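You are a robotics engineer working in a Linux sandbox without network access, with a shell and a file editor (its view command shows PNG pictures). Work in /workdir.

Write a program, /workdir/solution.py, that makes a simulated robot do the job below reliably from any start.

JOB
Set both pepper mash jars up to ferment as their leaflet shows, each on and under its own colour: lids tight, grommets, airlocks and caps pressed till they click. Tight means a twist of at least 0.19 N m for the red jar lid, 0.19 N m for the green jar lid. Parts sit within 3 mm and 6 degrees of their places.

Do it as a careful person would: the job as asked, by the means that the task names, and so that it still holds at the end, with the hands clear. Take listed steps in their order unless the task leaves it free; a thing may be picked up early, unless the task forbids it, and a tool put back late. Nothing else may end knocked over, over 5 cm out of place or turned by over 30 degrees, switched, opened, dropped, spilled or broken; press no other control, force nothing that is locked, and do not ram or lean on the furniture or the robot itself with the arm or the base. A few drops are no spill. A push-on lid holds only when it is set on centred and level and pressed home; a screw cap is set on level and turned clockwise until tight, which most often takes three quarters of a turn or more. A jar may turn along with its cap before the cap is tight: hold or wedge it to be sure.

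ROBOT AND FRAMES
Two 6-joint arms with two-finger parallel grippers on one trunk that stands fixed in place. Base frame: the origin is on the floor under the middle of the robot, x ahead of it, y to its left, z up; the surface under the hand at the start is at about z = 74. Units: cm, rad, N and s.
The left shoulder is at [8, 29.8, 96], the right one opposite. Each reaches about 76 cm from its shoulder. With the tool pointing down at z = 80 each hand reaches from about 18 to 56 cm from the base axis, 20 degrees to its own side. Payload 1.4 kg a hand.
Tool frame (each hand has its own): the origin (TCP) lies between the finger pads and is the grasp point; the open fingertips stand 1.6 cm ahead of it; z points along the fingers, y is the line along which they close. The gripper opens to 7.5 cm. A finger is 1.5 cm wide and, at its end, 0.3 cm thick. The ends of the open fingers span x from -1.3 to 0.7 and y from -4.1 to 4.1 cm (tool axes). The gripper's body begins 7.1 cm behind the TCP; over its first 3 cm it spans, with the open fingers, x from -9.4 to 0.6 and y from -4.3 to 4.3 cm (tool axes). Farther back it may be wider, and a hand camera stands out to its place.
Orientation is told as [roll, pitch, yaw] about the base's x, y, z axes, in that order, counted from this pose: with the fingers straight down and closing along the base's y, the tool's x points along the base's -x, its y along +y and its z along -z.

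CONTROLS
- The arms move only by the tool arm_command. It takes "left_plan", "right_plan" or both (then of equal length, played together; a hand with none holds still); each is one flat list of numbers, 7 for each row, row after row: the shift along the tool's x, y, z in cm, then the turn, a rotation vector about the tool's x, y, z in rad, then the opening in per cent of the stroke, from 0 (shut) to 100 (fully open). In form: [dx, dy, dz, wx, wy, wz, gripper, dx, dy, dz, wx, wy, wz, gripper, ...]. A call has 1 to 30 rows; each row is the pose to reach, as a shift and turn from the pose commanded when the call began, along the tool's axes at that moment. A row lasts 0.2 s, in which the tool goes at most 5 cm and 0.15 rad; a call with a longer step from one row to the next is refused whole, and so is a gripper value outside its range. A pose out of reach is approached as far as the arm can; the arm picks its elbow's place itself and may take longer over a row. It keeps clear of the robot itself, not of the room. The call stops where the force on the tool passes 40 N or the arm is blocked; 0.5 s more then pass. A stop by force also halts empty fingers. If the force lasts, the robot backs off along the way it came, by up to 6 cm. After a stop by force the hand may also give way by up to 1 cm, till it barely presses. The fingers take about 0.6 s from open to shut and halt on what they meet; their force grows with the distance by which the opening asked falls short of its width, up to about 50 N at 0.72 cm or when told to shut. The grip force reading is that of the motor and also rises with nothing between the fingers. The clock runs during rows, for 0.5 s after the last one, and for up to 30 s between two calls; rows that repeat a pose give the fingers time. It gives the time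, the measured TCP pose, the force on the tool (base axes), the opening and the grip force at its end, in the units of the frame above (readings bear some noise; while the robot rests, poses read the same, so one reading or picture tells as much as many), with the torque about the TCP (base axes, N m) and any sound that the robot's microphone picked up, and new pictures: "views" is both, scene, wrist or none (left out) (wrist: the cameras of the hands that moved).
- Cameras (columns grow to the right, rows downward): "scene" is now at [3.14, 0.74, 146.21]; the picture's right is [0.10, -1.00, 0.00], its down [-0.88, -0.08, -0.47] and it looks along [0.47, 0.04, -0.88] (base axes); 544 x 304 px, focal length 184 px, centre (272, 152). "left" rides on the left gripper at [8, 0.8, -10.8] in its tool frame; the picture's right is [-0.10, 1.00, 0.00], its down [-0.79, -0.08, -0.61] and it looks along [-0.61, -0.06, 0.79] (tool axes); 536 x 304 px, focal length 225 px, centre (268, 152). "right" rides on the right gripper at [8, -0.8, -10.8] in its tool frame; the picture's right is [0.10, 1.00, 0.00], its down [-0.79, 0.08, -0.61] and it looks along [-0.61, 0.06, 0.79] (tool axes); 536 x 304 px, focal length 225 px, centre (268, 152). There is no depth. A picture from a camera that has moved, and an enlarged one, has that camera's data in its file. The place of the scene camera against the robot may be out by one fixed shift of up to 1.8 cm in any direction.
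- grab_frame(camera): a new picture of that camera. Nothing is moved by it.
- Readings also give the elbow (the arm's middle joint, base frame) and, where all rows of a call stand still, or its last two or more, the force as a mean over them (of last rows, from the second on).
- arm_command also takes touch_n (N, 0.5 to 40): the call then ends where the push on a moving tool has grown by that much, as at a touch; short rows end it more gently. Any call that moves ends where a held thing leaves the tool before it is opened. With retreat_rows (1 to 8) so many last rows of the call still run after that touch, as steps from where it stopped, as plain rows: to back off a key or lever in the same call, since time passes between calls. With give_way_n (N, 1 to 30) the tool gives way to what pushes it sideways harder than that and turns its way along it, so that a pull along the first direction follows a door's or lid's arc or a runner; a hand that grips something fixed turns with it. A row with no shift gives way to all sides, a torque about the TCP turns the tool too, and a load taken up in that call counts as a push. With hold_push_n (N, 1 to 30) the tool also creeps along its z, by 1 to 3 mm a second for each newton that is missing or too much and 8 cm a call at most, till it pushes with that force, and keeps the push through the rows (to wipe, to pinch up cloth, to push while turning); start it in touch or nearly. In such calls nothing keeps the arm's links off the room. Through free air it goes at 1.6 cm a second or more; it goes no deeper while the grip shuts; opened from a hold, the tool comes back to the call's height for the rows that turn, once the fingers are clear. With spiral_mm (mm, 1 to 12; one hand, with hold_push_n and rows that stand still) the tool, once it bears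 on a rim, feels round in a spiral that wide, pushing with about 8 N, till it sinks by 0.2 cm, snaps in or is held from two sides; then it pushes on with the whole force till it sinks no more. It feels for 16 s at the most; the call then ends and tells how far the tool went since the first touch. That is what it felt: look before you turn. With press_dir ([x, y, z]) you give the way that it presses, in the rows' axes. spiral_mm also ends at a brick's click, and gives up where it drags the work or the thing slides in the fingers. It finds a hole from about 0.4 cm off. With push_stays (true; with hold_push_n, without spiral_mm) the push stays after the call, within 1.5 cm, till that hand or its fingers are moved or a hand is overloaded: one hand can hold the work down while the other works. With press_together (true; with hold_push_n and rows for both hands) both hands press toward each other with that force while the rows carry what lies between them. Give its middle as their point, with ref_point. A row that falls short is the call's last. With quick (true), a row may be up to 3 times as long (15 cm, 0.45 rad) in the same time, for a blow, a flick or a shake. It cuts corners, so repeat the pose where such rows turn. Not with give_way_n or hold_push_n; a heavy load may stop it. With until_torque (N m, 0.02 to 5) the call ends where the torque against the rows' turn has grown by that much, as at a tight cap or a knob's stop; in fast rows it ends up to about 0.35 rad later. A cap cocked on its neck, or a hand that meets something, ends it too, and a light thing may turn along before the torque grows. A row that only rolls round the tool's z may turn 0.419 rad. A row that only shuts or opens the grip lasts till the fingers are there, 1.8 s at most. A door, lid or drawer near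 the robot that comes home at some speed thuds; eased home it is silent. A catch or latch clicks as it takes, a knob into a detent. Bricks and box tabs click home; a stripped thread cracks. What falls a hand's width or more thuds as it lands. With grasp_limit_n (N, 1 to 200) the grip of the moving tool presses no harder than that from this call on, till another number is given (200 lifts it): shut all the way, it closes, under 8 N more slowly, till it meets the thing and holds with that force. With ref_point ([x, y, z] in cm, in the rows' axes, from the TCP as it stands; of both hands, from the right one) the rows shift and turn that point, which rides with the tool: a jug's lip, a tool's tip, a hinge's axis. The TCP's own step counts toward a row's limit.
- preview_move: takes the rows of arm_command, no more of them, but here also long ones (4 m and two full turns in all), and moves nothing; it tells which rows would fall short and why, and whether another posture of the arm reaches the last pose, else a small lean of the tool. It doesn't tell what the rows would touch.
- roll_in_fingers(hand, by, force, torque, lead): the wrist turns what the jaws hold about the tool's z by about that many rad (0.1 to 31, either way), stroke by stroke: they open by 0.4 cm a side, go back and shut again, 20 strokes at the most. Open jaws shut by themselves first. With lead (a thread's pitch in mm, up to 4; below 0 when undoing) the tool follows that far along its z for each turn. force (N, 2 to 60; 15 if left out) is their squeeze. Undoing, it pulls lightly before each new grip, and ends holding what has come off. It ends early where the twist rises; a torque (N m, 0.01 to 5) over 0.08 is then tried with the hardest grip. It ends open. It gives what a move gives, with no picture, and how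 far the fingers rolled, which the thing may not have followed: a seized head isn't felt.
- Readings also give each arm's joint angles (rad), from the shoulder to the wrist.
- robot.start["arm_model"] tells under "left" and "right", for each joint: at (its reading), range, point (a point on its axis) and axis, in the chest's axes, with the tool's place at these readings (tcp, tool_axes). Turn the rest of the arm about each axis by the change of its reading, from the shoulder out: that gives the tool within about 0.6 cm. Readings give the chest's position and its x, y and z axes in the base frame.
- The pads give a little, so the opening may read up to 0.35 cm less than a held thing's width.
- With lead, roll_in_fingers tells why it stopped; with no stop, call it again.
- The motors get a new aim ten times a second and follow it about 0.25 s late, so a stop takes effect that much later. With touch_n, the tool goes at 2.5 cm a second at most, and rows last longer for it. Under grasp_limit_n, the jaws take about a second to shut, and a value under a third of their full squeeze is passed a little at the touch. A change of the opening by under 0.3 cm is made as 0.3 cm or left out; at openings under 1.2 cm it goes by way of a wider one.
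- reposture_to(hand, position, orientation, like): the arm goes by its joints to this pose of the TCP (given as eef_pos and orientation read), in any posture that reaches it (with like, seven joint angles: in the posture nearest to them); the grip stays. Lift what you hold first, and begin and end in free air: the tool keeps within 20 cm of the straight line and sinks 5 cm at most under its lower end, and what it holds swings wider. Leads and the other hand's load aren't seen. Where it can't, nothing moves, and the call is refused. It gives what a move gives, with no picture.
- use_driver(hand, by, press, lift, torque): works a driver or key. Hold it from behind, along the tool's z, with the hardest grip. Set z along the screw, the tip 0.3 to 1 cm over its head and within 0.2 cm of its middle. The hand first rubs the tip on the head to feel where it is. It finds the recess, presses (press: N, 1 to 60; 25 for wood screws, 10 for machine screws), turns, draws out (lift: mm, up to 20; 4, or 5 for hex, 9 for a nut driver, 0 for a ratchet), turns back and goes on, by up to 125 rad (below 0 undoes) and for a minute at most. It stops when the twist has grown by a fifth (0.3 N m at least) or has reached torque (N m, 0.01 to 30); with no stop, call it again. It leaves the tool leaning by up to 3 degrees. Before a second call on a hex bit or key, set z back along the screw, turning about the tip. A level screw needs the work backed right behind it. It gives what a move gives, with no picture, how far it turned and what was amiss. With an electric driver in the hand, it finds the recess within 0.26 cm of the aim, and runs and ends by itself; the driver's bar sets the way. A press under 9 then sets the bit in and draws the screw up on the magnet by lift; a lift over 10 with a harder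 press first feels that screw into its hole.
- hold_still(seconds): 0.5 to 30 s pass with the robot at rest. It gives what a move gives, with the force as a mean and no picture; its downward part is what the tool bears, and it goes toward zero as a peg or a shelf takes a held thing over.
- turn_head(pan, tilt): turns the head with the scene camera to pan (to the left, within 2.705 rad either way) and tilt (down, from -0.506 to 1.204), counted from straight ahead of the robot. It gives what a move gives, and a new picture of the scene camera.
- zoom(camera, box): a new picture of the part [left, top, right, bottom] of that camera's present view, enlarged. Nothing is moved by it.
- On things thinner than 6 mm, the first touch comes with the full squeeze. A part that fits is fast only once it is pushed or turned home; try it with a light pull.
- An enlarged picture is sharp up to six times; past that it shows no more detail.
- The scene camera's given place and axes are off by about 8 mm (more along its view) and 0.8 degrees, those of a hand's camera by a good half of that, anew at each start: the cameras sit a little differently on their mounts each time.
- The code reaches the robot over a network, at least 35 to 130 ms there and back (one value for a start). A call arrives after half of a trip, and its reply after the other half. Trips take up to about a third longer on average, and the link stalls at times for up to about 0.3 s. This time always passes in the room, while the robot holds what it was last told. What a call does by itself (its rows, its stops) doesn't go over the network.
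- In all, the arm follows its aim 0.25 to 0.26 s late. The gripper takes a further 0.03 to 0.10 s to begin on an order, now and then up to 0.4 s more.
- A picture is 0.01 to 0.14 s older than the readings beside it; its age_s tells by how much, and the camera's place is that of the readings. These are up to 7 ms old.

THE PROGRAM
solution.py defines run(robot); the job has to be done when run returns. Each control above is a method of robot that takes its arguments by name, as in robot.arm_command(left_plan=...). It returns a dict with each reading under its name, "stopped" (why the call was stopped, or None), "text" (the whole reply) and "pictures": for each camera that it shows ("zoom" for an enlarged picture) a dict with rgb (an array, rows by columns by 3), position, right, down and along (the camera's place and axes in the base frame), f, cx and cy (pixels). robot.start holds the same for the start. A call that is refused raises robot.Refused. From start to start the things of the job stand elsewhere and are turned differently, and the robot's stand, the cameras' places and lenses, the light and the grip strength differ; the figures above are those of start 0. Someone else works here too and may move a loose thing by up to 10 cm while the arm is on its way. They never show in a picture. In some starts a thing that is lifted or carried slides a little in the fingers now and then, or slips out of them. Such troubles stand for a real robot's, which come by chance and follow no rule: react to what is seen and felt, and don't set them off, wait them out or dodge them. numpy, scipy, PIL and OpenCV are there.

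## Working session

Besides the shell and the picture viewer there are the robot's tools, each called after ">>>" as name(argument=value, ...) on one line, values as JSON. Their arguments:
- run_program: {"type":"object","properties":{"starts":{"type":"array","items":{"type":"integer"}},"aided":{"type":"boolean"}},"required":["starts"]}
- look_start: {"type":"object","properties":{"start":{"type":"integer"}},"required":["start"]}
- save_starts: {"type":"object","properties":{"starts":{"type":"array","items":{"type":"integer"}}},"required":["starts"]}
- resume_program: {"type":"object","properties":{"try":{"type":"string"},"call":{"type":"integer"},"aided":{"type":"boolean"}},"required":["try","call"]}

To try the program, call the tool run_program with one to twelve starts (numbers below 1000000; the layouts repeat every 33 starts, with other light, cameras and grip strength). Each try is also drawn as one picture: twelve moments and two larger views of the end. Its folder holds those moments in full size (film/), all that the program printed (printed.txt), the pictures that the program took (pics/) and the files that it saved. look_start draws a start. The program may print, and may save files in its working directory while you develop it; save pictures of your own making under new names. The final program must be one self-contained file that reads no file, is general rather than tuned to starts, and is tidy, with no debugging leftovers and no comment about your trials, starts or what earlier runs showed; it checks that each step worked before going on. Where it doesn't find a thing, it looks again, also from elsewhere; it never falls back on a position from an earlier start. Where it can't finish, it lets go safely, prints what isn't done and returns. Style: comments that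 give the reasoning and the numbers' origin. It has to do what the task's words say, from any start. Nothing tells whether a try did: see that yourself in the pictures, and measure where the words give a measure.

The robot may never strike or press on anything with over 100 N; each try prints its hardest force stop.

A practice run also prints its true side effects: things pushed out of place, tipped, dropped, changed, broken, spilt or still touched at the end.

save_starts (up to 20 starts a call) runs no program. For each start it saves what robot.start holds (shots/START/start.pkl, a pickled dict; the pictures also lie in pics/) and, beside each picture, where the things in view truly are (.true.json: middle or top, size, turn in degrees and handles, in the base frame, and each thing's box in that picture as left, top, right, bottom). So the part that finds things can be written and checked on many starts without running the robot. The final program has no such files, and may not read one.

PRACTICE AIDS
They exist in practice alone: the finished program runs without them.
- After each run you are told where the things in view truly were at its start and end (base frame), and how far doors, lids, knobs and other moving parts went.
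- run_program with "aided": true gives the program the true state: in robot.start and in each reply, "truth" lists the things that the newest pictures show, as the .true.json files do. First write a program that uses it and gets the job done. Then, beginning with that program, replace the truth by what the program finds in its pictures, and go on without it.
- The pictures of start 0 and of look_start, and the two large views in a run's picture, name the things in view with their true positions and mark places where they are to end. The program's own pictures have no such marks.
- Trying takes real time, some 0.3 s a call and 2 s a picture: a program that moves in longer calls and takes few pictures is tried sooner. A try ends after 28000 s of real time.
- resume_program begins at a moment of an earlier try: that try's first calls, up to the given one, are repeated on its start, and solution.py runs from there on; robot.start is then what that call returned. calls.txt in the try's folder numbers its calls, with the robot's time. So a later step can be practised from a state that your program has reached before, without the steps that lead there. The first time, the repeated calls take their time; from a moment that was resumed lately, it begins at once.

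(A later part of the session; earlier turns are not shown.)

```bash
cd /workdir && cat src/f_survey.py src/g_hand.py
```

```text
# ---------------------------------------------------------------------------
# Finding the table and the things on it
# ---------------------------------------------------------------------------

# Tints as log(red / green) and log(blue / green) less those of the bare table, which takes out
# the light and the camera's cast, and how far a pixel may differ. Measured in scene pictures.
TINTS = {
    "leaflet": (0.13, -0.13, 0.07), "stand": (0.42, -0.5, 0.15), "rack": (0.38, -0.5, 0.13),
    "weight": (-0.01, -0.11, 0.05), "bell": (0.1, -0.08, 0.05), "stem": (0.12, -0.09, 0.05),
    "red jar": (0.56, -0.13, 0.24), "green jar": (-0.05, -0.42, 0.2),
    "red airlock": (0.9, -0.21, 0.35), "green airlock": (-0.38, -0.52, 0.27),
    "red": (1.25, -0.22, 0.25), "green": (-0.64, -0.72, 0.18),
}
# Where a thing shows a tint that isn't simply that of its core: the main tint comes first.
# The labels tell the stand's ends apart, and the white stem those of an airlock.
PATCHES = {
    "jar": [(None, block(0, 0, 2.0, 2.0, 1.0, 5.2))],
    "airlock": [(None, block(0, 0, 0.8, 0.8, 2.8, 6.2)), ("stem", block(0, 0, 0.1, 0.1, 0.3, 1.1))],
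    "stand": [(None, block(0, POCKET_Y, 10.5, 3.0, 1.0, 1.0)), ("red", block(-POCKET_X, -4.8, 3.2, 0.1, 1.0, 1.0)),
              ("green", block(POCKET_X, -4.8, 3.2, 0.1, 1.0, 1.0))],
}
FOUND = 0.3  # the least score of a search that knew nothing of the thing's place


def stitch(tiles):
    """One picture from enlarged parts of one view."""
    cx, cy = max(tile["cx"] for tile in tiles), max(tile["cy"] for tile in tiles)
    corners = np.rint([(cy - tile["cy"], cx - tile["cx"]) for tile in tiles]).astype(int)
    height, width = tiles[0]["rgb"].shape[:2]
    rgb = np.zeros((*(corners.max(0) + (height, width)), 3), np.uint8)
    for (top, left), tile in zip(corners, tiles):
        rgb[top:top + height, left:left + width] = tile["rgb"]
    return dict(tiles[0], rgb=rgb, cx=cx, cy=cy)


def level_grid(low, high, step):
    return np.stack(np.meshgrid(np.arange(low[0], high[0], step), np.arange(low[1], high[1], step),
                                [TABLE_Z], indexing="ij"), -1)[:, :, 0]


def tints(view, low, high):
    """Each pixel's tint against the table, which fills most of the rectangle."""
    logs = np.log(view.smooth + 4)
    tint = logs[..., [0, 2]] - logs[..., [1, 1]]
    pixels = view.project(level_grid(low, high, 0.5))
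    shown = view.inside(pixels) & (view.sample(pixels, view.covered) == 0)
    return tint - np.median(view.sample(pixels, tint)[shown], 0) if shown.any() else tint


def table_extent(view):
    """The low and the high corner of the table top: the patch of one tint ahead of the robot."""
    grid = level_grid((10, -60), (115, 75), 0.25)
    pixels = view.project(grid)
    tint = view.sample(pixels, tints(view, (35, -15), (62, 35)))
    alike = (tint[..., 1] - tint[..., 0] > -0.11) & view.inside(pixels) & (np.abs(tint) < 0.2).all(-1)
    alike = cv2.morphologyEx(alike.astype(np.uint8), cv2.MORPH_OPEN, np.ones((5, 5)))
    _, labels, sizes, _ = cv2.connectedComponentsWithStats(alike)
    top = labels == 1 + np.argmax(sizes[1:, cv2.CC_STAT_AREA])
    rows, columns = (np.flatnonzero(top.sum(axis) > 12) for axis in (1, 0))
    return grid[rows[0], columns[0], :2], grid[rows[-1], columns[-1], :2]


def silhouette(view, thing, grow=0):
    mask = np.zeros((view.height, view.width), np.uint8)
    if view.depth(thing.middle) > thing.shape.size:
        pixels = np.clip(view.project(carry(thing.pose, thing.shape.skin())), -20000, 20000)
        cv2.fillConvexPoly(mask, cv2.convexHull(pixels.astype(np.int32)), 1)
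    return cv2.dilate(mask, np.ones((2 * grow + 1, 2 * grow + 1))) > 0


def resting_poses(kind):
    """The ways in which a thing stands or lies at the start, its middle over the origin."""
    shape = SHAPES[kind]
    yaws = {"stand": np.arange(0, 360, 3), "leaflet": np.arange(-30, 31, 1.5), "rack": np.arange(0, 90, 10),
            "jar": np.arange(0, 90, 7.5), "airlock": np.arange(0, 360, 10)}.get(kind, [0])
    tilt = {"leaflet": np.radians(30), "airlock": np.pi / 2}.get(kind, 0.0)
    poses = frame(turn(2, np.radians(yaws)) @ turn(1, tilt))
    poses[:, :3, 3] = -poses[:, :3, :3] @ shape.middle
    poses[:, 2, 3] = TABLE_Z - (shape.skin() @ poses[0, 2, :3]).min()
    return poses


def seeds(patches, grid, thing):
    """Places for the thing's middle, from a map of how well the table's colours suit it."""
    if thing.kind == "leaflet":
        # It has the tint of the walls, so it is told by the two corners of its foot.
        white = cv2.morphologyEx((patches > 0.3).astype(np.uint8), cv2.MORPH_CLOSE, np.ones((5, 5)))
        white = cv2.morphologyEx(white[12:-12, 12:-12], cv2.MORPH_OPEN, np.ones((3, 21)))
        _, labels, sizes, _ = cv2.connectedComponentsWithStats(white)
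        if len(sizes) > 1:
            points = grid[12:-12, 12:-12][labels == 1 + np.argmax(sizes[1:, cv2.CC_STAT_AREA]), :2]
            a, b = (points[np.argmin(points @ (1, s * 0.5))] for s in (1, -1))
            yield (a + b) / 2 + 7.9 * unit(b - a)[::-1] * (1, -1)
        return
    radius = 0.45 * thing.shape.size / 0.25
    blurred = cv2.GaussianBlur(patches, (0, 0), radius)
    # Strips of wall along the table's edges run on, while the patch of a thing ends.
    peaks = blurred - np.maximum(*(cv2.morphologyEx(blurred, cv2.MORPH_OPEN, np.ones(size)) for size in ((1, 121), (121, 1))))
    for _ in range(2 if thing.kind == "stand" else 10):
        row, column = np.unravel_index(np.argmax(peaks), peaks.shape)
        if peaks[row, column] > 0.05:
            cv2.circle(peaks, (int(column), int(row)), int(2 * radius), 0, -1)
            yield grid[row, column, :2]


def locate(view, tint, extent, thing, known, poses):
    """Looks all over the table for the thing. Gives the score and the pose of the best find."""
    core = thing.pivot + 0.5 * (np.array([thing.shape.low, thing.shape.high]) - thing.pivot)
    patches = []
    for name, box in PATCHES.get(thing.kind, [(None, core)]):
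        *wanted, tolerance = TINTS.get(name or thing.name) or TINTS[thing.colour]
        likeness = np.exp(-0.5 * ((tint - np.float32(wanted)) ** 2).sum(-1) / tolerance ** 2) * (view.covered == 0)
        patches.append((likeness, lattice(*box), 0.5 if name else 0.0))
    free = patches[0][0].copy()
    for other in known:
        free[silhouette(view, other, 2)] *= 0.5 if other.kind == "jar" and thing.kind != "airlock" else 0.0
    height = carry(poses[0], thing.pivot)[2]
    grid = level_grid(extent[0] - 1, extent[1] + 1, 0.25)
    if thing.kind != "leaflet":
        grid[..., 2] = height
    pixels = view.project(grid)
    best, start = (0.0, None), thing.local
    for seed in seeds(view.sample(pixels, free) * view.inside(pixels) * (view.depth(grid) > 3), grid, thing):
        for reach in (min(0.9 * thing.shape.size, 7.0), 1.5):  # once more, as the perspective has changed
            thing.pose = shift(*seed) @ poses[0]
            score, pose, slide = search(view, thing, known, reach, shift(*seed) @ poses, patches)
            seed = view.on_plane(view.project(carry(pose, thing.pivot)) + slide, height)[:2]
            thing.pose = shift(*seed - carry(pose, thing.pivot)[:2]) @ pose
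            if score < 0.5 * max(best[0], FOUND):
                break
        points = carry(thing.pose, lattice(*core))
        if score > best[0] and all(other.shape.distance(carry(inverse(other.pose), points)).min() > 0 for other in known):
            best = (score, thing.pose)
    thing.local = start
    return best


# ---------------------------------------------------------------------------
# A hand: where it truly is, and how to move it in spite of its soft joints
# ---------------------------------------------------------------------------

# From the readings while stepping in free air and while pressing on the table: a joint is a
# spring (N m/rad) with friction (N m), which grows by a share of the torque that it bears.
STIFFNESS = np.array([80.0, 80.0, 80.0, 10.0, 10.0, 10.0])
FRICTION = np.array([0.28, 0.26, 0.28, 0.06, 0.055, 0.055])
FRICTION_SHARE = np.array([0.085, 0.085, 0.085, 0.04, 0.085, 0.085])
PULSE_GAIN = np.array([0.4, 0.7, 0.3, 0.1, 0.4, 0.4])  # how much more than a small step its pulse must be
# From pictures of known things: the true angles differ from the read ones by fixed offsets,
# by a slack that changes with the posture, by backlash at the base and by give at the wrist.
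OFFSET, SLACK = np.radians([1.0, 1.7, 1.7, 1.7, 1.7, 2.0]), np.radians([0.1, 0.08, 0.1, 0.14, 0.14, 0.14])
BACKLASH, WRIST_GIVE = 0.003, 0.005
FULL_GAP = 7.5
# Rough weights: the link (see links()), how many joints carry it, its middle, and newtons.
WEIGHTS = [(0, 2, (0, 0, 13), 14.0), (1, 3, (0, 0, 12), 10.0), (2, 4, (0, 0, 4), 7.0), (4, 6, (-4.4, 0, -10.5), 11.0)]

# Slices through a finger: height along the tool, its two edges, and its thickness.
FINGER = np.array([(1.55, -0.3, 0.65, 0.3), (0.8, -1.1, 0.72, 0.42), (0.0, -1.9, 0.8, 0.5), (-1.0, -2.6, 0.9, 0.65),
                   (-2.0, -3.3, 1.0, 1.05), (-3.2, -4.1, 1.15, 1.5), (-4.6, -6.0, 1.3, 2.05), (-6.0, -8.5, 1.4, 2.5)])


def finger_points(gap, grow=0.0):
    """Points on both fingers in the tool's frame: finger, slice, point, coordinate."""
    return np.array([[[(x, s * (gap / 2 + y), z + grow) for x in (far - grow, (far + near) / 2, near + grow)
                       for y in (-grow, thick + grow)] for z, far, near, thick in FINGER] for s in (-1, 1)])


def own_weight(q, side):
    """The torques (N m) with which the joints hold the arm up."""
    frames, screws, total = links(q, side), jacobian(q, side), 0.0
    for link, joints, middle, weight in WEIGHTS:
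        lever = np.cross((frames[link] @ np.r_[middle, 1.0])[..., :3], UP)
        total = total + weight * (np.arange(6) < joints) * (screws[..., 2, :] + (lever[..., None] * screws[..., 3:, :]).sum(-2)) / 100
    return total


class Overload(Exception):
    """The hand met something that it should not have met."""


class Hand:
    def __init__(self, robot, belief, name):
        self.robot, self.belief, self.name, self.side = robot, belief, name, SIDE[name]
        self.error = np.zeros(12)  # offsets, then slack
        self.flank = 0.0  # the way the base joint last turned, -1 to 1
        self.held = self.grasp = self.taken = None  # the part, its grip, and the tool's pose on it at first
        self.load, self.opening = 0.0, FULL_GAP
        self.sounds = ""
        self.take(robot.start)
        self.aim = self.read
        belief.enrol(self, np.r_[OFFSET, SLACK])
        self.picture = robot.start["pictures"][name]
        mount = inverse(self.read) @ camera_pose(self.picture)
        self.camera = Node(belief, self, self.pose @ mount, spread(0.45, 0.45, 0.4, 0.4))
        self.fingers = [Thing(self, kind, None, self.pose @ shift(y=side * FULL_GAP / 2), np.zeros(6))
                        for kind, side in (("left finger", 1), ("right finger", -1))]

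    def take(self, reply):
        """The joint angles are read more finely than the tool's orientation, and its position more finely still."""
        self.gap = reply[self.name + "_finger_gap"]
        self.force, self.moment = np.array(reply[self.name + "_contact_force"]), np.array(reply[self.name + "_moment"])
        q = np.delete(reply[self.name + "_joint angles"], 2)
        place = forward(q, self.side)[:3, 3]
        self.read_angles = q + 0.8 * np.linalg.pinv((about(place) @ jacobian(q, self.side))[:3], 0.1) @ (reply[self.name + "_eef_pos"] - place)
        self.read = forward(self.read_angles, self.side)
        self.nudge(np.zeros(12))

    def misreading(self, q, flank):
        """True less read joint angles."""
        sag = own_weight(q, self.side) * [0, 0, 0, -WRIST_GIVE, 0, 0]
        return self.error[:6] + self.error[6:] + sag - np.multiply.outer(flank, [BACKLASH, 0, 0, 0, 0, 0])

    def dead_band(self, q, effort=0.0):
        """How far each joint trails its aim."""
        return (FRICTION + FRICTION_SHARE * np.abs(own_weight(q, self.side) + effort)) / STIFFNESS

    def burden(self, q):
        return torques(q, self.side, carry(self.held.local, self.held.pivot), self.load * UP) if self.load else 0.0

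    def nudge(self, step):
        self.error += step
        self.angles = self.read_angles + self.misreading(self.read_angles, self.flank)
        self.pose = forward(self.angles, self.side)
        self.screws = jacobian(self.angles, self.side)

    def slopes(self):
        slopes = np.zeros((6, len(self.belief.covariance)))
        slopes[:, self.block] = np.c_[self.screws, self.screws]
        return slopes

    def reach(self, poses):
        """True joint angles for true poses, and how far the joints keep from their limits (rad).

        A nearly straight elbow has little reach left, so there 9 cm of reach count as one rad.
        Folded past 2.8 rad, the arm meets itself.
        """
        q, margin = solve(poses, self.side)
        read = q - self.error[:6]
        room = np.minimum(read - JOINT_LOW, JOINT_HIGH - [0, 0, 0.25, 0, 0, 0] - read).min(-1)
        bend = np.minimum(q, read)[..., 2] - ELBOW_STRAIGHT
        reserve = (UPPER_ARM + FOREARM) * (1 - np.cos(bend / 2)) * np.sign(bend) / 9
        return q, np.where(q[..., 2] > ELBOW_STRAIGHT, np.minimum(room, reserve), margin - 0.2)

    def send(self, aims, **options):
        """Plays aims for the read joint angles, in as many rows as their steps need."""
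        aims = np.clip(np.r_[[solve(self.aim, self.side)[0]], aims], JOINT_LOW + [0.01, 0.01, 0.08, 0.01, 0.01, 0.01], JOINT_HIGH - 0.01)
        poses = forward(aims, self.side)
        steps = inverse(poses[:-1]) @ poses[1:]
        counts = np.maximum(np.linalg.norm(steps[:, :3, 3], axis=1) / 4.6, np.linalg.norm(rotvec(steps[:, :3, :3]), axis=1) / 0.135)
        poses = forward(np.concatenate([np.linspace(a, b, int(count) + 2)[1:]
                                        for a, b, count in zip(aims, aims[1:], counts)]), self.side)
        for part in np.array_split(poses, -(-len(poses) // 30)):
            rows = inverse(self.aim) @ part
            rows = np.c_[rows[:, :3, 3], rotvec(rows[:, :3, :3]), np.full(len(part), 100 * self.opening / FULL_GAP)]
            reply = self.robot.arm_command(**{self.name + "_plan": rows.ravel().tolist()}, **options)
            self.take(reply)
            self.sounds += str(reply.get("heard") or "")
            self.aim = part[-1]
            if reply["stopped"]:
                self.stay()
                raise Overload(reply["stopped"])

    def stay(self):
        """A stop leaves the robot with an aim that it doesn't tell, so it is given a known one."""
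        self.aim = self.read
        try:
            self.take(self.robot.reposture_to(
                hand=self.name, position=self.aim[:3, 3].tolist(), like=np.insert(self.read_angles, 2, 0).tolist(),
                orientation=Rotation.from_matrix(self.aim[:3, :3] @ TOOL_DOWN).as_euler("xyz").tolist()))
        except self.robot.Refused:
            pass  # the unknown aim is less than a centimetre from here

    def move(self, aims, steps):
        """Plays the aims, and books what the steps of the joints do to their backlash and slack."""
        start = self.read_angles[0]
        try:
            self.send(aims)
        finally:
            for step in steps[:, 0] + (self.read_angles[0] - start - steps[:, 0].sum()) / len(steps):
                self.flank = np.clip(self.flank + step / BACKLASH, -1, 1)
            keep = 0.95 * np.exp(-np.abs(steps).sum(0).max() / 0.3)
            self.error[6:] *= keep
            self.belief.loosen(self, np.r_[np.full(6, 1e-4), SLACK * np.sqrt(1 - keep ** 2)], np.repeat([1.0, keep], 6))
            self.nudge(np.zeros(12))

    def follow(self, path, push=0.0, at=(0.0, 0.0, 0.0)):
        """Goes through true joint angles, one set a row, leading each joint by its dead band.

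        Meanwhile a point of the tool is to push down with so many newtons.
        Just aiming lower would also push sideways, by half as much.
        """
        steps = np.diff(np.r_[[self.angles], path], axis=0)
        ways, flanks = [np.zeros(6)], [self.flank]
        for step in steps:
            ways.append(np.clip(ways[-1] + step / 0.002, -1, 1))
            flanks.append(np.clip(flanks[-1] + step[0] / 0.001, -1, 1))
        effort = torques(path, self.side, at, -np.multiply.outer(push, UP)) + self.burden(path)
        leads = self.dead_band(path, effort) * ways[1:]
        self.move(path - self.misreading(path, np.array(flanks[1:])) + leads + effort / STIFFNESS, steps)

    def jog(self, step):
        """Moves some joints a little and rests all of them in the middle of their dead bands.

        A short pulse lands within 3 mrad; a slow ramp sticks and slips, and scatters twice as far.
        """
        burden = self.burden(self.angles)
        rest = self.read_angles + step + burden / STIFFNESS
        pulse = np.sign(step) * (self.dead_band(self.angles, burden) + 0.002) + np.clip(PULSE_GAIN * step, -0.01, 0.01)
        self.move(np.array([rest + pulse, rest]), step[None])

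    def glide(self, *poses, speed=8.0):
        """Goes straight through the poses at so many cm/s, easing off at the end."""
        path, start = [], self.pose
        for pose in poses:
            step = offset_from(pose, start, np.zeros(3))
            rows = int(np.ceil(max(np.linalg.norm(step[:3]), 15 * np.linalg.norm(step[3:])) / (0.2 * speed) + 0.01))
            share = np.arange(1, rows + 1) / rows
            if pose is poses[-1]:
                share = np.sin(np.arange(1, rows + 2) / (rows + 1) * np.pi / 2)
            path.append(between(start, pose, share))
            start = pose
        self.follow(solve(np.concatenate(path), self.side)[0])

    def shoulder_step(self, angles, point, height):
        """The step of the shoulder alone that takes a point of the tool to the height."""
        step = np.zeros(6)
        for _ in range(2):
            place = carry(forward(angles + step, self.side), point)
            step[1] += (height - place[2]) / (about(place) @ jacobian(angles + step, self.side))[2, 1]
        return step

    def take_aim(self, goal, point, over, within=0.05):
        """Hovers so that sink() will land a point of the tool where the goal has it.

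        A move of all joints scatters by a millimetre, since the big ones stick and slip. So
        the wrist makes the last corrections, and then only the shoulder moves.
        Tells whether the hand had to move.
        """
        height = carry(goal, point)[2]
        scale = np.r_[within, within, 0.01, np.radians([1.2, 1.2, 0.8])]
        for attempt in range(10):
            landing = self.angles + self.shoulder_step(self.angles, point, height)
            miss = offset_from(goal, forward(landing, self.side), point) / scale
            if max(np.hypot(*miss[:2]) / (1 + attempt / 10), *np.abs(miss[3:]) / (1 + attempt / 3)) < 1:
                break
            slopes = about(carry(goal, point)) @ jacobian(landing, self.side) / scale[:, None]
            step = np.linalg.lstsq(slopes, miss, rcond=None)[0]
            step[np.abs(step) < [0.012, 0, 0.014, 0, 0, 0]] = 0
            free = [1, 3, 4, 5]
            step[free] += np.linalg.lstsq(slopes[:, free], miss - slopes @ step, rcond=None)[0]
            step[np.abs(step) < [0, 9, 0, 0.0013, 0.0013, 0.005]] = 0
            if abs(carry(forward(self.angles + step, self.side), point)[2] - height - over) > 0.5 * over:
                step += self.shoulder_step(self.angles + step, point, height + over)
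            self.jog(step)
        return attempt > 0

    def sink(self, point, height, within=0.08, stride=0.9):
        """Takes a point of the tool up or down to the height by the shoulder alone.

        Tells whether it got there; on what is in the way it presses with about 2 N.
        """
        for _ in range(6):
            before = carry(self.pose, point)[2]
            if abs(height - before) < within:
                return True
            way = np.clip(height - before, -stride, stride)
            self.jog(self.shoulder_step(self.angles, point, before + way))
            if abs(way) > 0.3 and (carry(self.pose, point)[2] - before) / way < 0.25:
                break
        return False

    def grip(self, opening, force=None):
        self.opening = float(np.clip(opening, 0, FULL_GAP))
        self.send(solve(self.aim, self.side)[0][None], **({"grasp_limit_n": force} if force else {}))

    def finger_hulls(self):
        """For each finger the corners of two convex pieces that enclose it."""
        fingers = carry(self.pose, finger_points(self.gap, 0.08 + 2 * self.camera.doubt(self)))
        return [[finger[part].reshape(-1, 3) for part in (slice(0, 4), slice(3, 8))] for finger in fingers]
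```

```bash
cd /workdir && cat src/h_bench.py src/i_grips.py
```

```text
# ---------------------------------------------------------------------------
# The bench: what stands where, how to look at it, and how to get about without touching it
# ---------------------------------------------------------------------------

# Balls that stand for an arm, by pictures of it: link (see links()), centre and radius.
BALLS = ([(0, (0, 0, z), 4.8) for z in (11, 17, 22)] + [(1, (0, 0, 0), 5.8)]
         + [(1, (-1, 0, z), 4.8) for z in (6, 11, 16, 21)] + [(2, (0, 0, 0), 4.6)]
         + [(2, (x, 0, WRIST_LINK), 3.8) for x in (0, -4, -7.5)]
         + [(4, (-HAND_CRANK, 0, z), 3.3) for z in (-11, -14)]
         + [(4, (x, y, -8.2), 1.9) for x in (-7.9, -4.4, -0.9) for y in (-3, 0, 3)]
         + [(4, (x, 0, -12.3), 1.2) for x in (1, 3.5, 6)] + [(4, (8.7, 0, -11.7), 2.4)])
RADII = np.array([radius for _, _, radius in BALLS])
FAR = 4.0  # distances are of no interest beyond this
# What the robot keeps its hands away from, as preview_move tells, seen from an arm's yaw axis:
# the plate that the arms stand on, and the arm's own foot.
BODY = Shape(drums=[(8.0, 60, 106)], boxes=[np.array([(-40, -72, 60), (12, 12, 86)])])

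PARTS = ([("leaflet", None), ("stand", None), ("rack", None), ("rack", None)]
         + [(kind, colour) for kind in ("lid", "cap", "jar", "grommet", "airlock") for colour in ("red", "green")]
         + [("weight", None), ("weight", None), ("bell", None), ("bell", None)])  # the surest finds first


def balls(q, side):
    frames = links(q, side)
    return np.stack([(frames[link] @ np.r_[centre, 1.0])[..., :3] for link, centre, _ in BALLS], -2)


def parked(hand):
    """High and to the side, where an arm hides nothing from the scene camera and its own camera sees the stand."""
    return tool_pose((24, 32 * hand.side - 1, 111), -0.2 * hand.side, np.radians(36))


class Trouble(Exception):
    """A step went wrong in a way that calls for a new look at the table."""


class Bench:
    def __init__(self, robot):
        self.robot, self.belief = robot, Belief()
        self.hands = [Hand(robot, self.belief, name) for name in SIDE]
        # The scene camera's error along the table is booked on the table and all that is on it.
        self.table = Node(self.belief, None, np.eye(4), spread(0.9, 0, 0, 0.7))
        self.parts = [Thing(self.table, kind, colour, np.eye(4), np.zeros(6)) for kind, colour in PARTS]
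        self.known = []
        self.random = np.random.default_rng(0)
        for hand in self.hands:
            fit([self.view(hand, hand.picture)], hand.fingers, [])
            hand.glide(parked(hand), speed=15)
        picture = robot.turn_head(pan=0.13, tilt=0.98)["pictures"]["scene"]
        self.camera = Node(self.belief, self.table, camera_pose(picture), spread(0.01, 0.8, 0.7, 0.01))
        self.overview = View(picture, self.camera)
        self.extent = table_extent(self.overview)
        self.furnish()
        self.survey()
        for hand in self.hands:
            self.take_bearings(hand)

    def furnish(self):
        """A wall runs along the table's left and far edges, and a fridge stands at its right."""
        (near, right), (far, left) = self.extent
        SHAPES["top"] = Shape(boxes=[np.array([(near, right, 0), (far, left, TABLE_Z)])])
        SHAPES["walls"] = Shape(boxes=np.array([[(-99, left + 0.5, 0), (199, 199, 199)], [(far, -199, 0), (199, 199, 199)],
                                                [(near - 6, -199, 0), (199, right - 2.5, 87)]]))
        SHAPES["plate"] = Shape(boxes=[np.array([(-30, -42, 80), (16, 42, 89)])])  # hides near things from the hands
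        self.top, self.walls, self.plate = (Thing(self.table, kind, None, self.table.pose, np.zeros(6))
                                            for kind in ("top", "walls", "plate"))

    def loose(self, part):
        return part.parent is self.table

    def stack(self, thing):
        """The thing, all that it stands on and, but for the stand, all that is fitted to these."""
        under = self.stack(thing.parent) if isinstance(thing.parent, Thing) else []
        return under + [part for part in self.known if part.parent is thing and (thing.kind != "stand")] + [thing]

    def other(self, hand):
        return self.hands[hand is self.hands[0]]

    def make_way(self, worker=None):
        for hand in self.hands:
            if hand is not worker:
                self.travel(hand, parked(hand))
                if hand.opening > 2 and not hand.held:
                    hand.grip(1.5)  # open fingers would hide the stand from its camera

    def survey(self):
        """Checks all things in an enlarged scene picture and looks for those that are missing."""
        self.make_way()
        low, high = self.extent
        pixels = self.overview.project(lattice(np.r_[low, TABLE_Z], np.r_[high, TABLE_Z + 9]))
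        size = np.array([self.overview.width, self.overview.height])
        tile = size // 4
        counts = np.minimum(np.ceil(np.ptp(pixels, axis=0) / tile).astype(int), 4)
        corner = np.clip((pixels.min(0) + pixels.max(0) - counts * tile) // 2, 0, size - counts * tile).astype(int)
        view = View(stitch([self.robot.zoom(camera="scene", box=np.r_[at, at + tile].tolist())["pictures"]["zoom"]
                            for at in corner + tile * np.array(list(np.ndindex(*counts)))]), self.camera)
        first = not self.known
        for part in filter(self.loose, self.known):
            self.belief.loosen(part, spread(0.3, 0, 0, 3))
        for part, share in fit([view], self.known, self.known).items():
            if share < 0.3 and self.loose(part):
                self.known.remove(part)
        self.find(view)
        if first:
            self.extent = table_extent(view)
            self.furnish()

    def find(self, view):
        tint, found = tints(view, *self.extent), []
        for part in self.parts:
            if part not in self.known:
                score, pose = locate(view, tint, self.extent, part, self.known, resting_poses(part.kind))
                if score > FOUND:
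                    part.put(self.table, pose, spread(0.5, 0.1, 1.0, 3) if part.kind == "leaflet" else spread(0.5, 0.02, 0.2, 5))
                    self.known.append(part)
                    found.append(part)
        fit([view], found, self.known)

    def view(self, hand, picture):
        """A view through a hand's camera, with that gripper and the other arm masked."""
        other, bare = self.other(hand), View(picture, hand.camera)
        covers = sum(hand.finger_hulls(), [carry(hand.pose, lattice((-10, -6.5, -7.5), (1.6, 6.5, -6.2)))])
        near_finger = other.finger_hulls()[int(carry(inverse(other.pose), bare.eye)[1] > 0)]
        arm = balls(other.angles, other.side)[:, None] + RADII[:, None, None] * unit(lattice(-np.ones(3), np.ones(3)))
        return View(picture, hand.camera, covers + [hull for hull in near_finger + list(arm) if bare.depth(hull).min() > 3])

    def take_bearings(self, hand):
        """The first picture of a hand's camera may be 3 cm off, so it should show many things."""
        self.make_way(hand)
        hand.opening = FULL_GAP
        self.travel(hand, tool_pose((30, 5 + 17 * hand.side, 96), -0.3 * hand.side, 0.15))
        picture = self.robot.grab_frame(camera=hand.name)["pictures"][hand.name]
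        fit([self.view(hand, picture)], self.known + hand.fingers, self.known + [self.plate])

    def close_up(self, hand, focus):
        """An enlarged picture round the things."""
        sketch = View(hand.picture, hand.camera)
        pixels = sketch.project(np.concatenate([carry(thing.pose, thing.shape.skin()) for thing in focus]))
        size = np.array([sketch.width, sketch.height])
        border = sketch.scale(focus[0]) * (0.8 + 2 * focus[0].doubt(hand))
        box = np.rint(size * np.clip(((np.ptp(pixels, axis=0) + 2 * border) / size).max(), 1 / 6, 0.7))
        corner = np.clip((pixels.min(0) + pixels.max(0) - box) // 2, 0, size - box)
        reply = self.robot.zoom(camera=hand.name, box=np.r_[corner, corner + box].astype(int).tolist())
        return self.view(hand, reply["pictures"]["zoom"])

    def look(self, hand, *focus, wide=False):
        """One camera tells depth only to 3 mm or so, so that of the parked hand looks on from the side.

        Gives for each thing the best share of its edges that a picture has met.
        """
        views, onlooker = [self.close_up(hand, focus)], self.other(hand)
        sketch = View(onlooker.picture, onlooker.camera)
        if sketch.inside(sketch.project(focus[0].middle)):
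            # What counts in its picture is how the things stand to each other, not where they are.
            self.belief.loosen(onlooker, np.r_[np.zeros(6), SLACK / 2])
            views.append(self.close_up(onlooker, focus))
        if hand.held:
            follow_slide(views, hand.held)
        if wide:
            views.append(self.view(hand, self.robot.grab_frame(camera=hand.name)["pictures"][hand.name]))
        fingers = hand.fingers if hand.gap > 7.4 else []
        focus = sum((self.stack(thing) for thing in focus), fingers)
        return fit(views, self.known + fingers, self.known + [self.plate], focus)

    def clearance(self, hand, q, gap, spare=()):
        """For each set of joint angles the least distance between the arm and anything else.

        The fingers and what they hold may touch the things to spare.
        """
        tips = finger_points(gap).reshape(-1, 3)
        if hand.held:
            tips = np.r_[tips, carry(hand.held.local, hand.held.shape.skin())]
        arm = balls(q, hand.side)
        points = np.concatenate([arm, carry(forward(q, hand.side), tips)], 1)
        radii = np.r_[RADII, np.zeros(len(tips))]
        other = self.other(hand)
        theirs = np.r_[balls(other.angles, other.side), [other.pose[:3, 3] - 2 * other.pose[:3, 2]]]
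        apart = cdist(arm.reshape(-1, 3), theirs) - np.r_[RADII, 6.0]
        least = np.minimum((apart.min(1).reshape(len(q), -1) - RADII).min(1) - 1.5, FAR)
        as_read = (balls(q - hand.error[:6], hand.side) * [1, hand.side, 1] - YAW_AXIS * [1, 1, 0])[:, 8:]
        least = np.minimum(least, (BODY.distance(as_read) - RADII[8:]).min(1))
        for thing in self.known + [self.top, self.walls]:
            if thing is not hand.held:
                count = len(RADII) if thing in spare else len(radii)
                rows, columns = np.nonzero(cdist(points[:, :count].reshape(-1, 3), [thing.middle]).reshape(len(q), -1)
                                           < radii[:count] + thing.shape.size + FAR)
                distance = thing.shape.distance(carry(inverse(thing.pose), points[rows, columns])) - radii[columns]
                np.minimum.at(least, rows, distance)
        return least

    def detours(self, hand, start, goal):
        """Ways to the goal as lists of poses: straight, up and over, and then by chance."""
        yield [goal]
        shoulder = YAW_AXIS * [1, hand.side, 1]

        def moved(pose, height, back):
            towards = unit((shoulder - pose[:3, 3]) * [1, 1, 0])
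            return frame(p=back * towards + max(height - pose[2, 3], 0) * UP) @ pose

        for height in range(80, 110, 4):
            for leave, arrive in ((0, 0), (0, 7), (7, 0), (7, 7), (15, 15)):
                yield [moved(start, height, leave), moved(goal, height, arrive), goal]
        lean = np.arccos(np.clip(-start[2, 2], -1, 1))
        for _ in range(300):
            bearing, radius = self.random.uniform(-1.2, 0.4) * hand.side, self.random.uniform(22, 50)
            point = shoulder + (radius * np.cos(bearing), radius * np.sin(bearing), self.random.uniform(-10, 14))
            via = tool_pose(point, bearing + self.random.uniform(-0.4, 0.4), lean if hand.load else self.random.uniform(0.2, 1.0))
            height, back = self.random.uniform(76, 98), self.random.uniform(0, 8)
            yield [moved(start, height, back), via, moved(goal, height, back), goal]

    def travel(self, hand, goal, spare=()):
        """Goes to the goal with room to spare, and the slower the less room there is."""
        start = hand.pose
        if np.linalg.norm(offset_from(goal, start, np.zeros(3)) * [1, 1, 1, 22, 22, 22]) < 1.2:
            return
        gap = max(hand.gap, hand.opening)
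        ends, limits = hand.reach(np.array([start, goal]))
        room_at_ends = self.clearance(hand, ends, gap, spare)
        if limits[1] < 0 or room_at_ends[1] < -0.2:
            raise Trouble(f"no room for the {hand.name} hand")
        for wish in (2.5, 1.2):
            for corners in self.detours(hand, start, goal):
                legs = [np.linalg.norm(offset_from(b, a, np.zeros(3)) * [1, 1, 1, 22, 22, 22]) for a, b in zip([start] + corners, corners)]
                poses = np.concatenate([between(a, b, np.linspace(0, 1, int(leg) + 2)[1:])
                                        for a, b, leg in zip([start] + corners, corners, legs)])
                q, margin = hand.reach(poses)
                if margin.min() < min(0.06, limits.min() - 0.01):
                    continue
                way = np.concatenate([sum(legs[:i]) + np.linspace(0, leg, int(leg) + 2)[1:] for i, leg in enumerate(legs)])
                room = self.clearance(hand, q, gap, spare)
                needed = np.minimum(room_at_ends[0] + 0.12 * way, room_at_ends[1] + 0.12 * (way[-1] - way)) - 0.25
                if (room > np.minimum(needed, wish)).all():
                    to_corner = np.abs(way[:, None] - np.cumsum([0] + legs)).min(1)
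                    speed = np.minimum(np.minimum(5 + 5 * np.maximum(room, 0), 5 + 3 * to_corner), 14 if hand.load else 21)
                    clock = np.cumsum(np.diff(np.r_[0, way]) / speed)
                    ticks = np.linspace(0, clock[-1], int(clock[-1] / 0.2) + 2)[1:]
                    q = np.r_[[hand.angles], q]
                    hand.follow(np.stack([np.interp(ticks, np.r_[0, clock], angle) for angle in q.T], 1))
                    if np.abs(hand.angles - q[-1]).max() > 0.05:
                        hand.stay()
                        raise Trouble(f"the {hand.name} hand has fallen short")
                    return
        raise Trouble(f"no free way for the {hand.name} hand")


# ---------------------------------------------------------------------------
# Choosing a hand and a grip that suit both the part's place and its goal
# ---------------------------------------------------------------------------

SPINS = np.radians(np.arange(0, 360, 6))
LEANS = np.arange(0, 81, 5)


class Grip:
    """A way to hold a part across its axis, at several leans of the fingers against that axis.

    Where the part stands, the fingertips are at the given height over its bottom. Where it
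    lies, they pinch that height of its axis and reach past it by depth; they close level but
    for one of the rolls, and square to the axis but for one of the skews.
    """

    def __init__(self, width, squeeze, height, leans=LEANS, spins=SPINS, depth=None, rolls=(), skews=(0,), room=1.7):
        self.width, self.squeeze, self.height, self.opening = width, squeeze, height, min(width + room, FULL_GAP)
        self.leans, self.spins, self.lying = np.radians(leans), spins, depth is not None
        self.rolls, self.skews = np.radians(np.r_[0, rolls, np.negative(rolls)]), np.radians(skews)
        self.holds = tool_pose(np.zeros(3), 0.0, self.leans)  # the tool's poses in the part's frame
        self.holds[:, :3, 3] = height * UP - self.holds[:, :3, :3] @ PINCH
        tips = carry(self.holds, finger_points(0).reshape(-1, 3))
        if self.lying:
            side = np.sign(self.leans)
            self.holds[:, 0, 3] += side * (depth - (side[:, None] * tips[..., 0]).max(1))
        else:
            self.holds[:, 2, 3] += height - tips[..., 2].min(1)

    def tools(self, pose, any_turn=False):
        """The tool's poses on a part at that pose, by lean and by turn about the part's axis.

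        A part that is yet to be put there can have any turn, so fewer poses stand for all.
        """
        if abs(pose[2, 2]) > 0.7:
            return spun(pose, SPINS[::3] if any_turn else self.spins) @ self.holds[:, None]
        level = np.arctan2(-pose[2, 1], -pose[2, 0])  # its x then points down, and the fingers close level
        tools = spun(pose, level + np.pi * (self.leans < 0)[:, None] + self.rolls) @ self.holds[:, None]
        if any_turn:
            return tools[:, :1]
        return np.concatenate([nudged(tools, np.r_[np.zeros(5), skew], carry(pose, self.height * UP)) for skew in self.skews], 1)


# The first grip of each list also serves to fit the part; the others only draw it nearer.
# The fingertips stay clear of the table and of the lid under a grommet. The pads set a jar's square
# body straighter than a picture can. Rubber and thin parts get a light squeeze; the full one
# flattens a grommet to half its width.
STANDING = {"jar": [Grip(5.6, 50, 4.8, spins=SPINS[::15], room=1.9), Grip(4.84, 50, 7.65)],
            "weight": [Grip(1.44, 30, 1.25)], "lid": [Grip(5.56, 50, 0.5)], "grommet": [Grip(2.38, 3, 0.72)],
            "airlock": [Grip(3.38, 45, 4.7)], "bell": [Grip(2.22, 15, 2.05)], "cap": [Grip(3.94, 20, 0.5)]}
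# An airlock that lies across the arm's reach or by a wall needs fingers that close aslant. The
# table leaves room for that if they go less deep, and most at the stem.
ACROSS = np.r_[np.arange(45, 156, 5), -np.arange(45, 156, 5)]
LYING = {"airlock": [Grip(3.38, 45, 4.6, ACROSS, depth=1.25, rolls=[10]),
                     Grip(3.38, 45, 4.45, ACROSS, depth=0.55, rolls=[8, 16, 23], room=1.2),
                     Grip(0.94, 30, 0.7, np.r_[-155:-59:5, 120:156:5], depth=0.55, rolls=[12, 24, 34, 42, 50]),
                     Grip(3.38, 45, 4.45, ACROSS, depth=0.55, rolls=[8, 14], skews=[-30, -20, 20, 30], room=2.6)]}


def grips_for(part):
    return (STANDING if part.pose[2, 2] > 0.7 else LYING)[part.kind]


def spun(pose, spins):
    return pose @ frame(turn(2, spins))


def ease(bench, hand, tools, opening, spare, limit=600):
    """How well the arm takes each of the tool poses: 1 is with ease, under 0 not at all."""
    flat = tools.reshape(-1, 4, 4)
    q, margin = hand.reach(flat)
    # Past the limits, the wrist should not be bent far aside and the fingers should close level.
    score = np.minimum((margin - 0.04) / 0.25, 1) * (1 - 0.15 * (q[:, 4] - np.pi / 2) ** 2 - 0.02 * q[:, 5] ** 2)
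    score *= 1 - 0.8 * np.abs(flat[:, 2, 1])
    score[(flat[:, 2] @ np.c_[finger_points(opening).reshape(-1, 3), np.ones(96)].T).min(1) < TABLE_Z + 0.1] = -1
    chosen = np.flatnonzero(score > 0)
    for some in np.array_split(chosen, len(chosen) // limit + 1) if len(chosen) else ():
        room = bench.clearance(hand, q[some], opening, spare)
        score[some] = np.where(room > 0.15, score[some] * (np.minimum(room / 1.5, 1) * 0.9 + 0.1 * room / FAR), room - 0.15)
    return score.reshape(tools.shape[:-2])


def seat_ease(bench, hand, grip, seat):
    """The ease of each lean and spin at the seat and just above it."""
    spare = bench.stack(seat.host)
    score = np.minimum(*(ease(bench, hand, grip.tools(seat.at(height)), grip.opening, spare)
                         for height in (seat.release, seat.mouth + 1.5)))
    if seat.kind == "lid":  # it is turned on at once, clockwise
        score = np.min([np.roll(score, steps, 1) for steps in range(7)], 0)
    if grip.lying:  # flatter than this, the lid hides the grommet from the camera
        score[(grip.leans < 0) | (grip.leans > np.radians(76))] = -1
    # A moderate lean shows the camera most and loads the wrist least.
    best = np.radians(50 if grip.lying else 22)
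    return score * (1 - 0.35 * np.minimum((grip.leans - best) ** 2, 2))[:, None]


def free_spots(bench, part):
    """Poses in which the part could be put down on the table."""
    low, high = bench.extent
    poses = resting_poses(part.kind)[::3 if part.kind == "airlock" else 99]
    radius = np.linalg.norm(carry(poses[0], part.shape.skin())[:, :2], axis=1).max()
    points = level_grid(low + 6, np.minimum(high - 5, (72, 99)), 4.0).reshape(-1, 3) + UP
    for other in bench.known:
        if other is not part:
            points = points[other.shape.distance(carry(inverse(other.pose), points)) > radius + 1.2]
    return (frame(p=points * [1, 1, 0])[:, None] @ poses).reshape(-1, 4, 4)


def both(a, b):
    """The ease of two poses that are both needed."""
    return np.where(np.minimum(a, b) > 0, 0.8 * np.minimum(a, b) + 0.2 * np.maximum(a, b), 0)


def plan_move(bench, part, seat, shun=0.0):
    """Gives a hand, a grip, the tool's pose in the part's frame, and where to put the part down
    first, if at all. With shun, chance has that much of a say, so that a new try differs."""
    def for_hands(tools, grip):
        return np.array([ease(bench, hand, tools, grip.opening, spare) for hand in bench.hands])

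    def at_spots(grip):
        score = for_hands(np.array([grip.tools(pose, True) for pose in spots]), grip)
        if len(grip.spins) == 4:  # one of a jar's sides has to suit, however it is turned
            score = score.reshape(*score.shape[:3], 4, -1).max(3).min(3, keepdims=True)
        return np.moveaxis(score.max(3), 1, 0)

    spare, grips = [bench.top] + bench.stack(part), grips_for(part)
    seats = np.array([seat_ease(bench, hand, grips[0], seat) for hand in bench.hands])
    score = both(for_hands(grips[0].tools(part.pose), grips[0]), seats.max(2, keepdims=True))
    best, grip, spot = score.max(), grips[0], None
    if best < 0.4:
        spots = free_spots(bench, part)
        again = at_spots(grips[0])
        then = both(again, seats.max(2)).max((1, 2))
        # Where no one stop will do, any stop that gives the next plan much choice is a gain.
        gain = then + 0.02 * (again > 0.3).mean((1, 2))
        for rank, way in enumerate(grips):
            pick = for_hands(way.tools(part.pose), way)
            if pick.max() > 0 and best < 0.6 * 0.7 ** rank:
                stop = at_spots(way) if rank else again
                worth = both(both(pick.max(2), stop).max((1, 2)), gain) * np.where(then > 0, 0.6, 0.01) * 0.7 ** rank
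                if worth.max() > best:
                    best, at = worth.max(), np.argmax(worth)
                    score, grip, spot = both(pick, stop[at][..., None]), way, spots[at]
    if score.max() <= 0:
        raise Trouble(f"the {part.name} is out of reach")
    score = score * (1 + shun * bench.random.random(score.shape))
    side, lean, spin = np.unravel_index(np.argmax(score), score.shape)
    plan_move.last = (score.max(), np.degrees(grip.leans[lean]), grips.index(grip), seats.max())
    return bench.hands[side], grip, inverse(part.pose) @ grip.tools(part.pose)[lean, spin], spot
```

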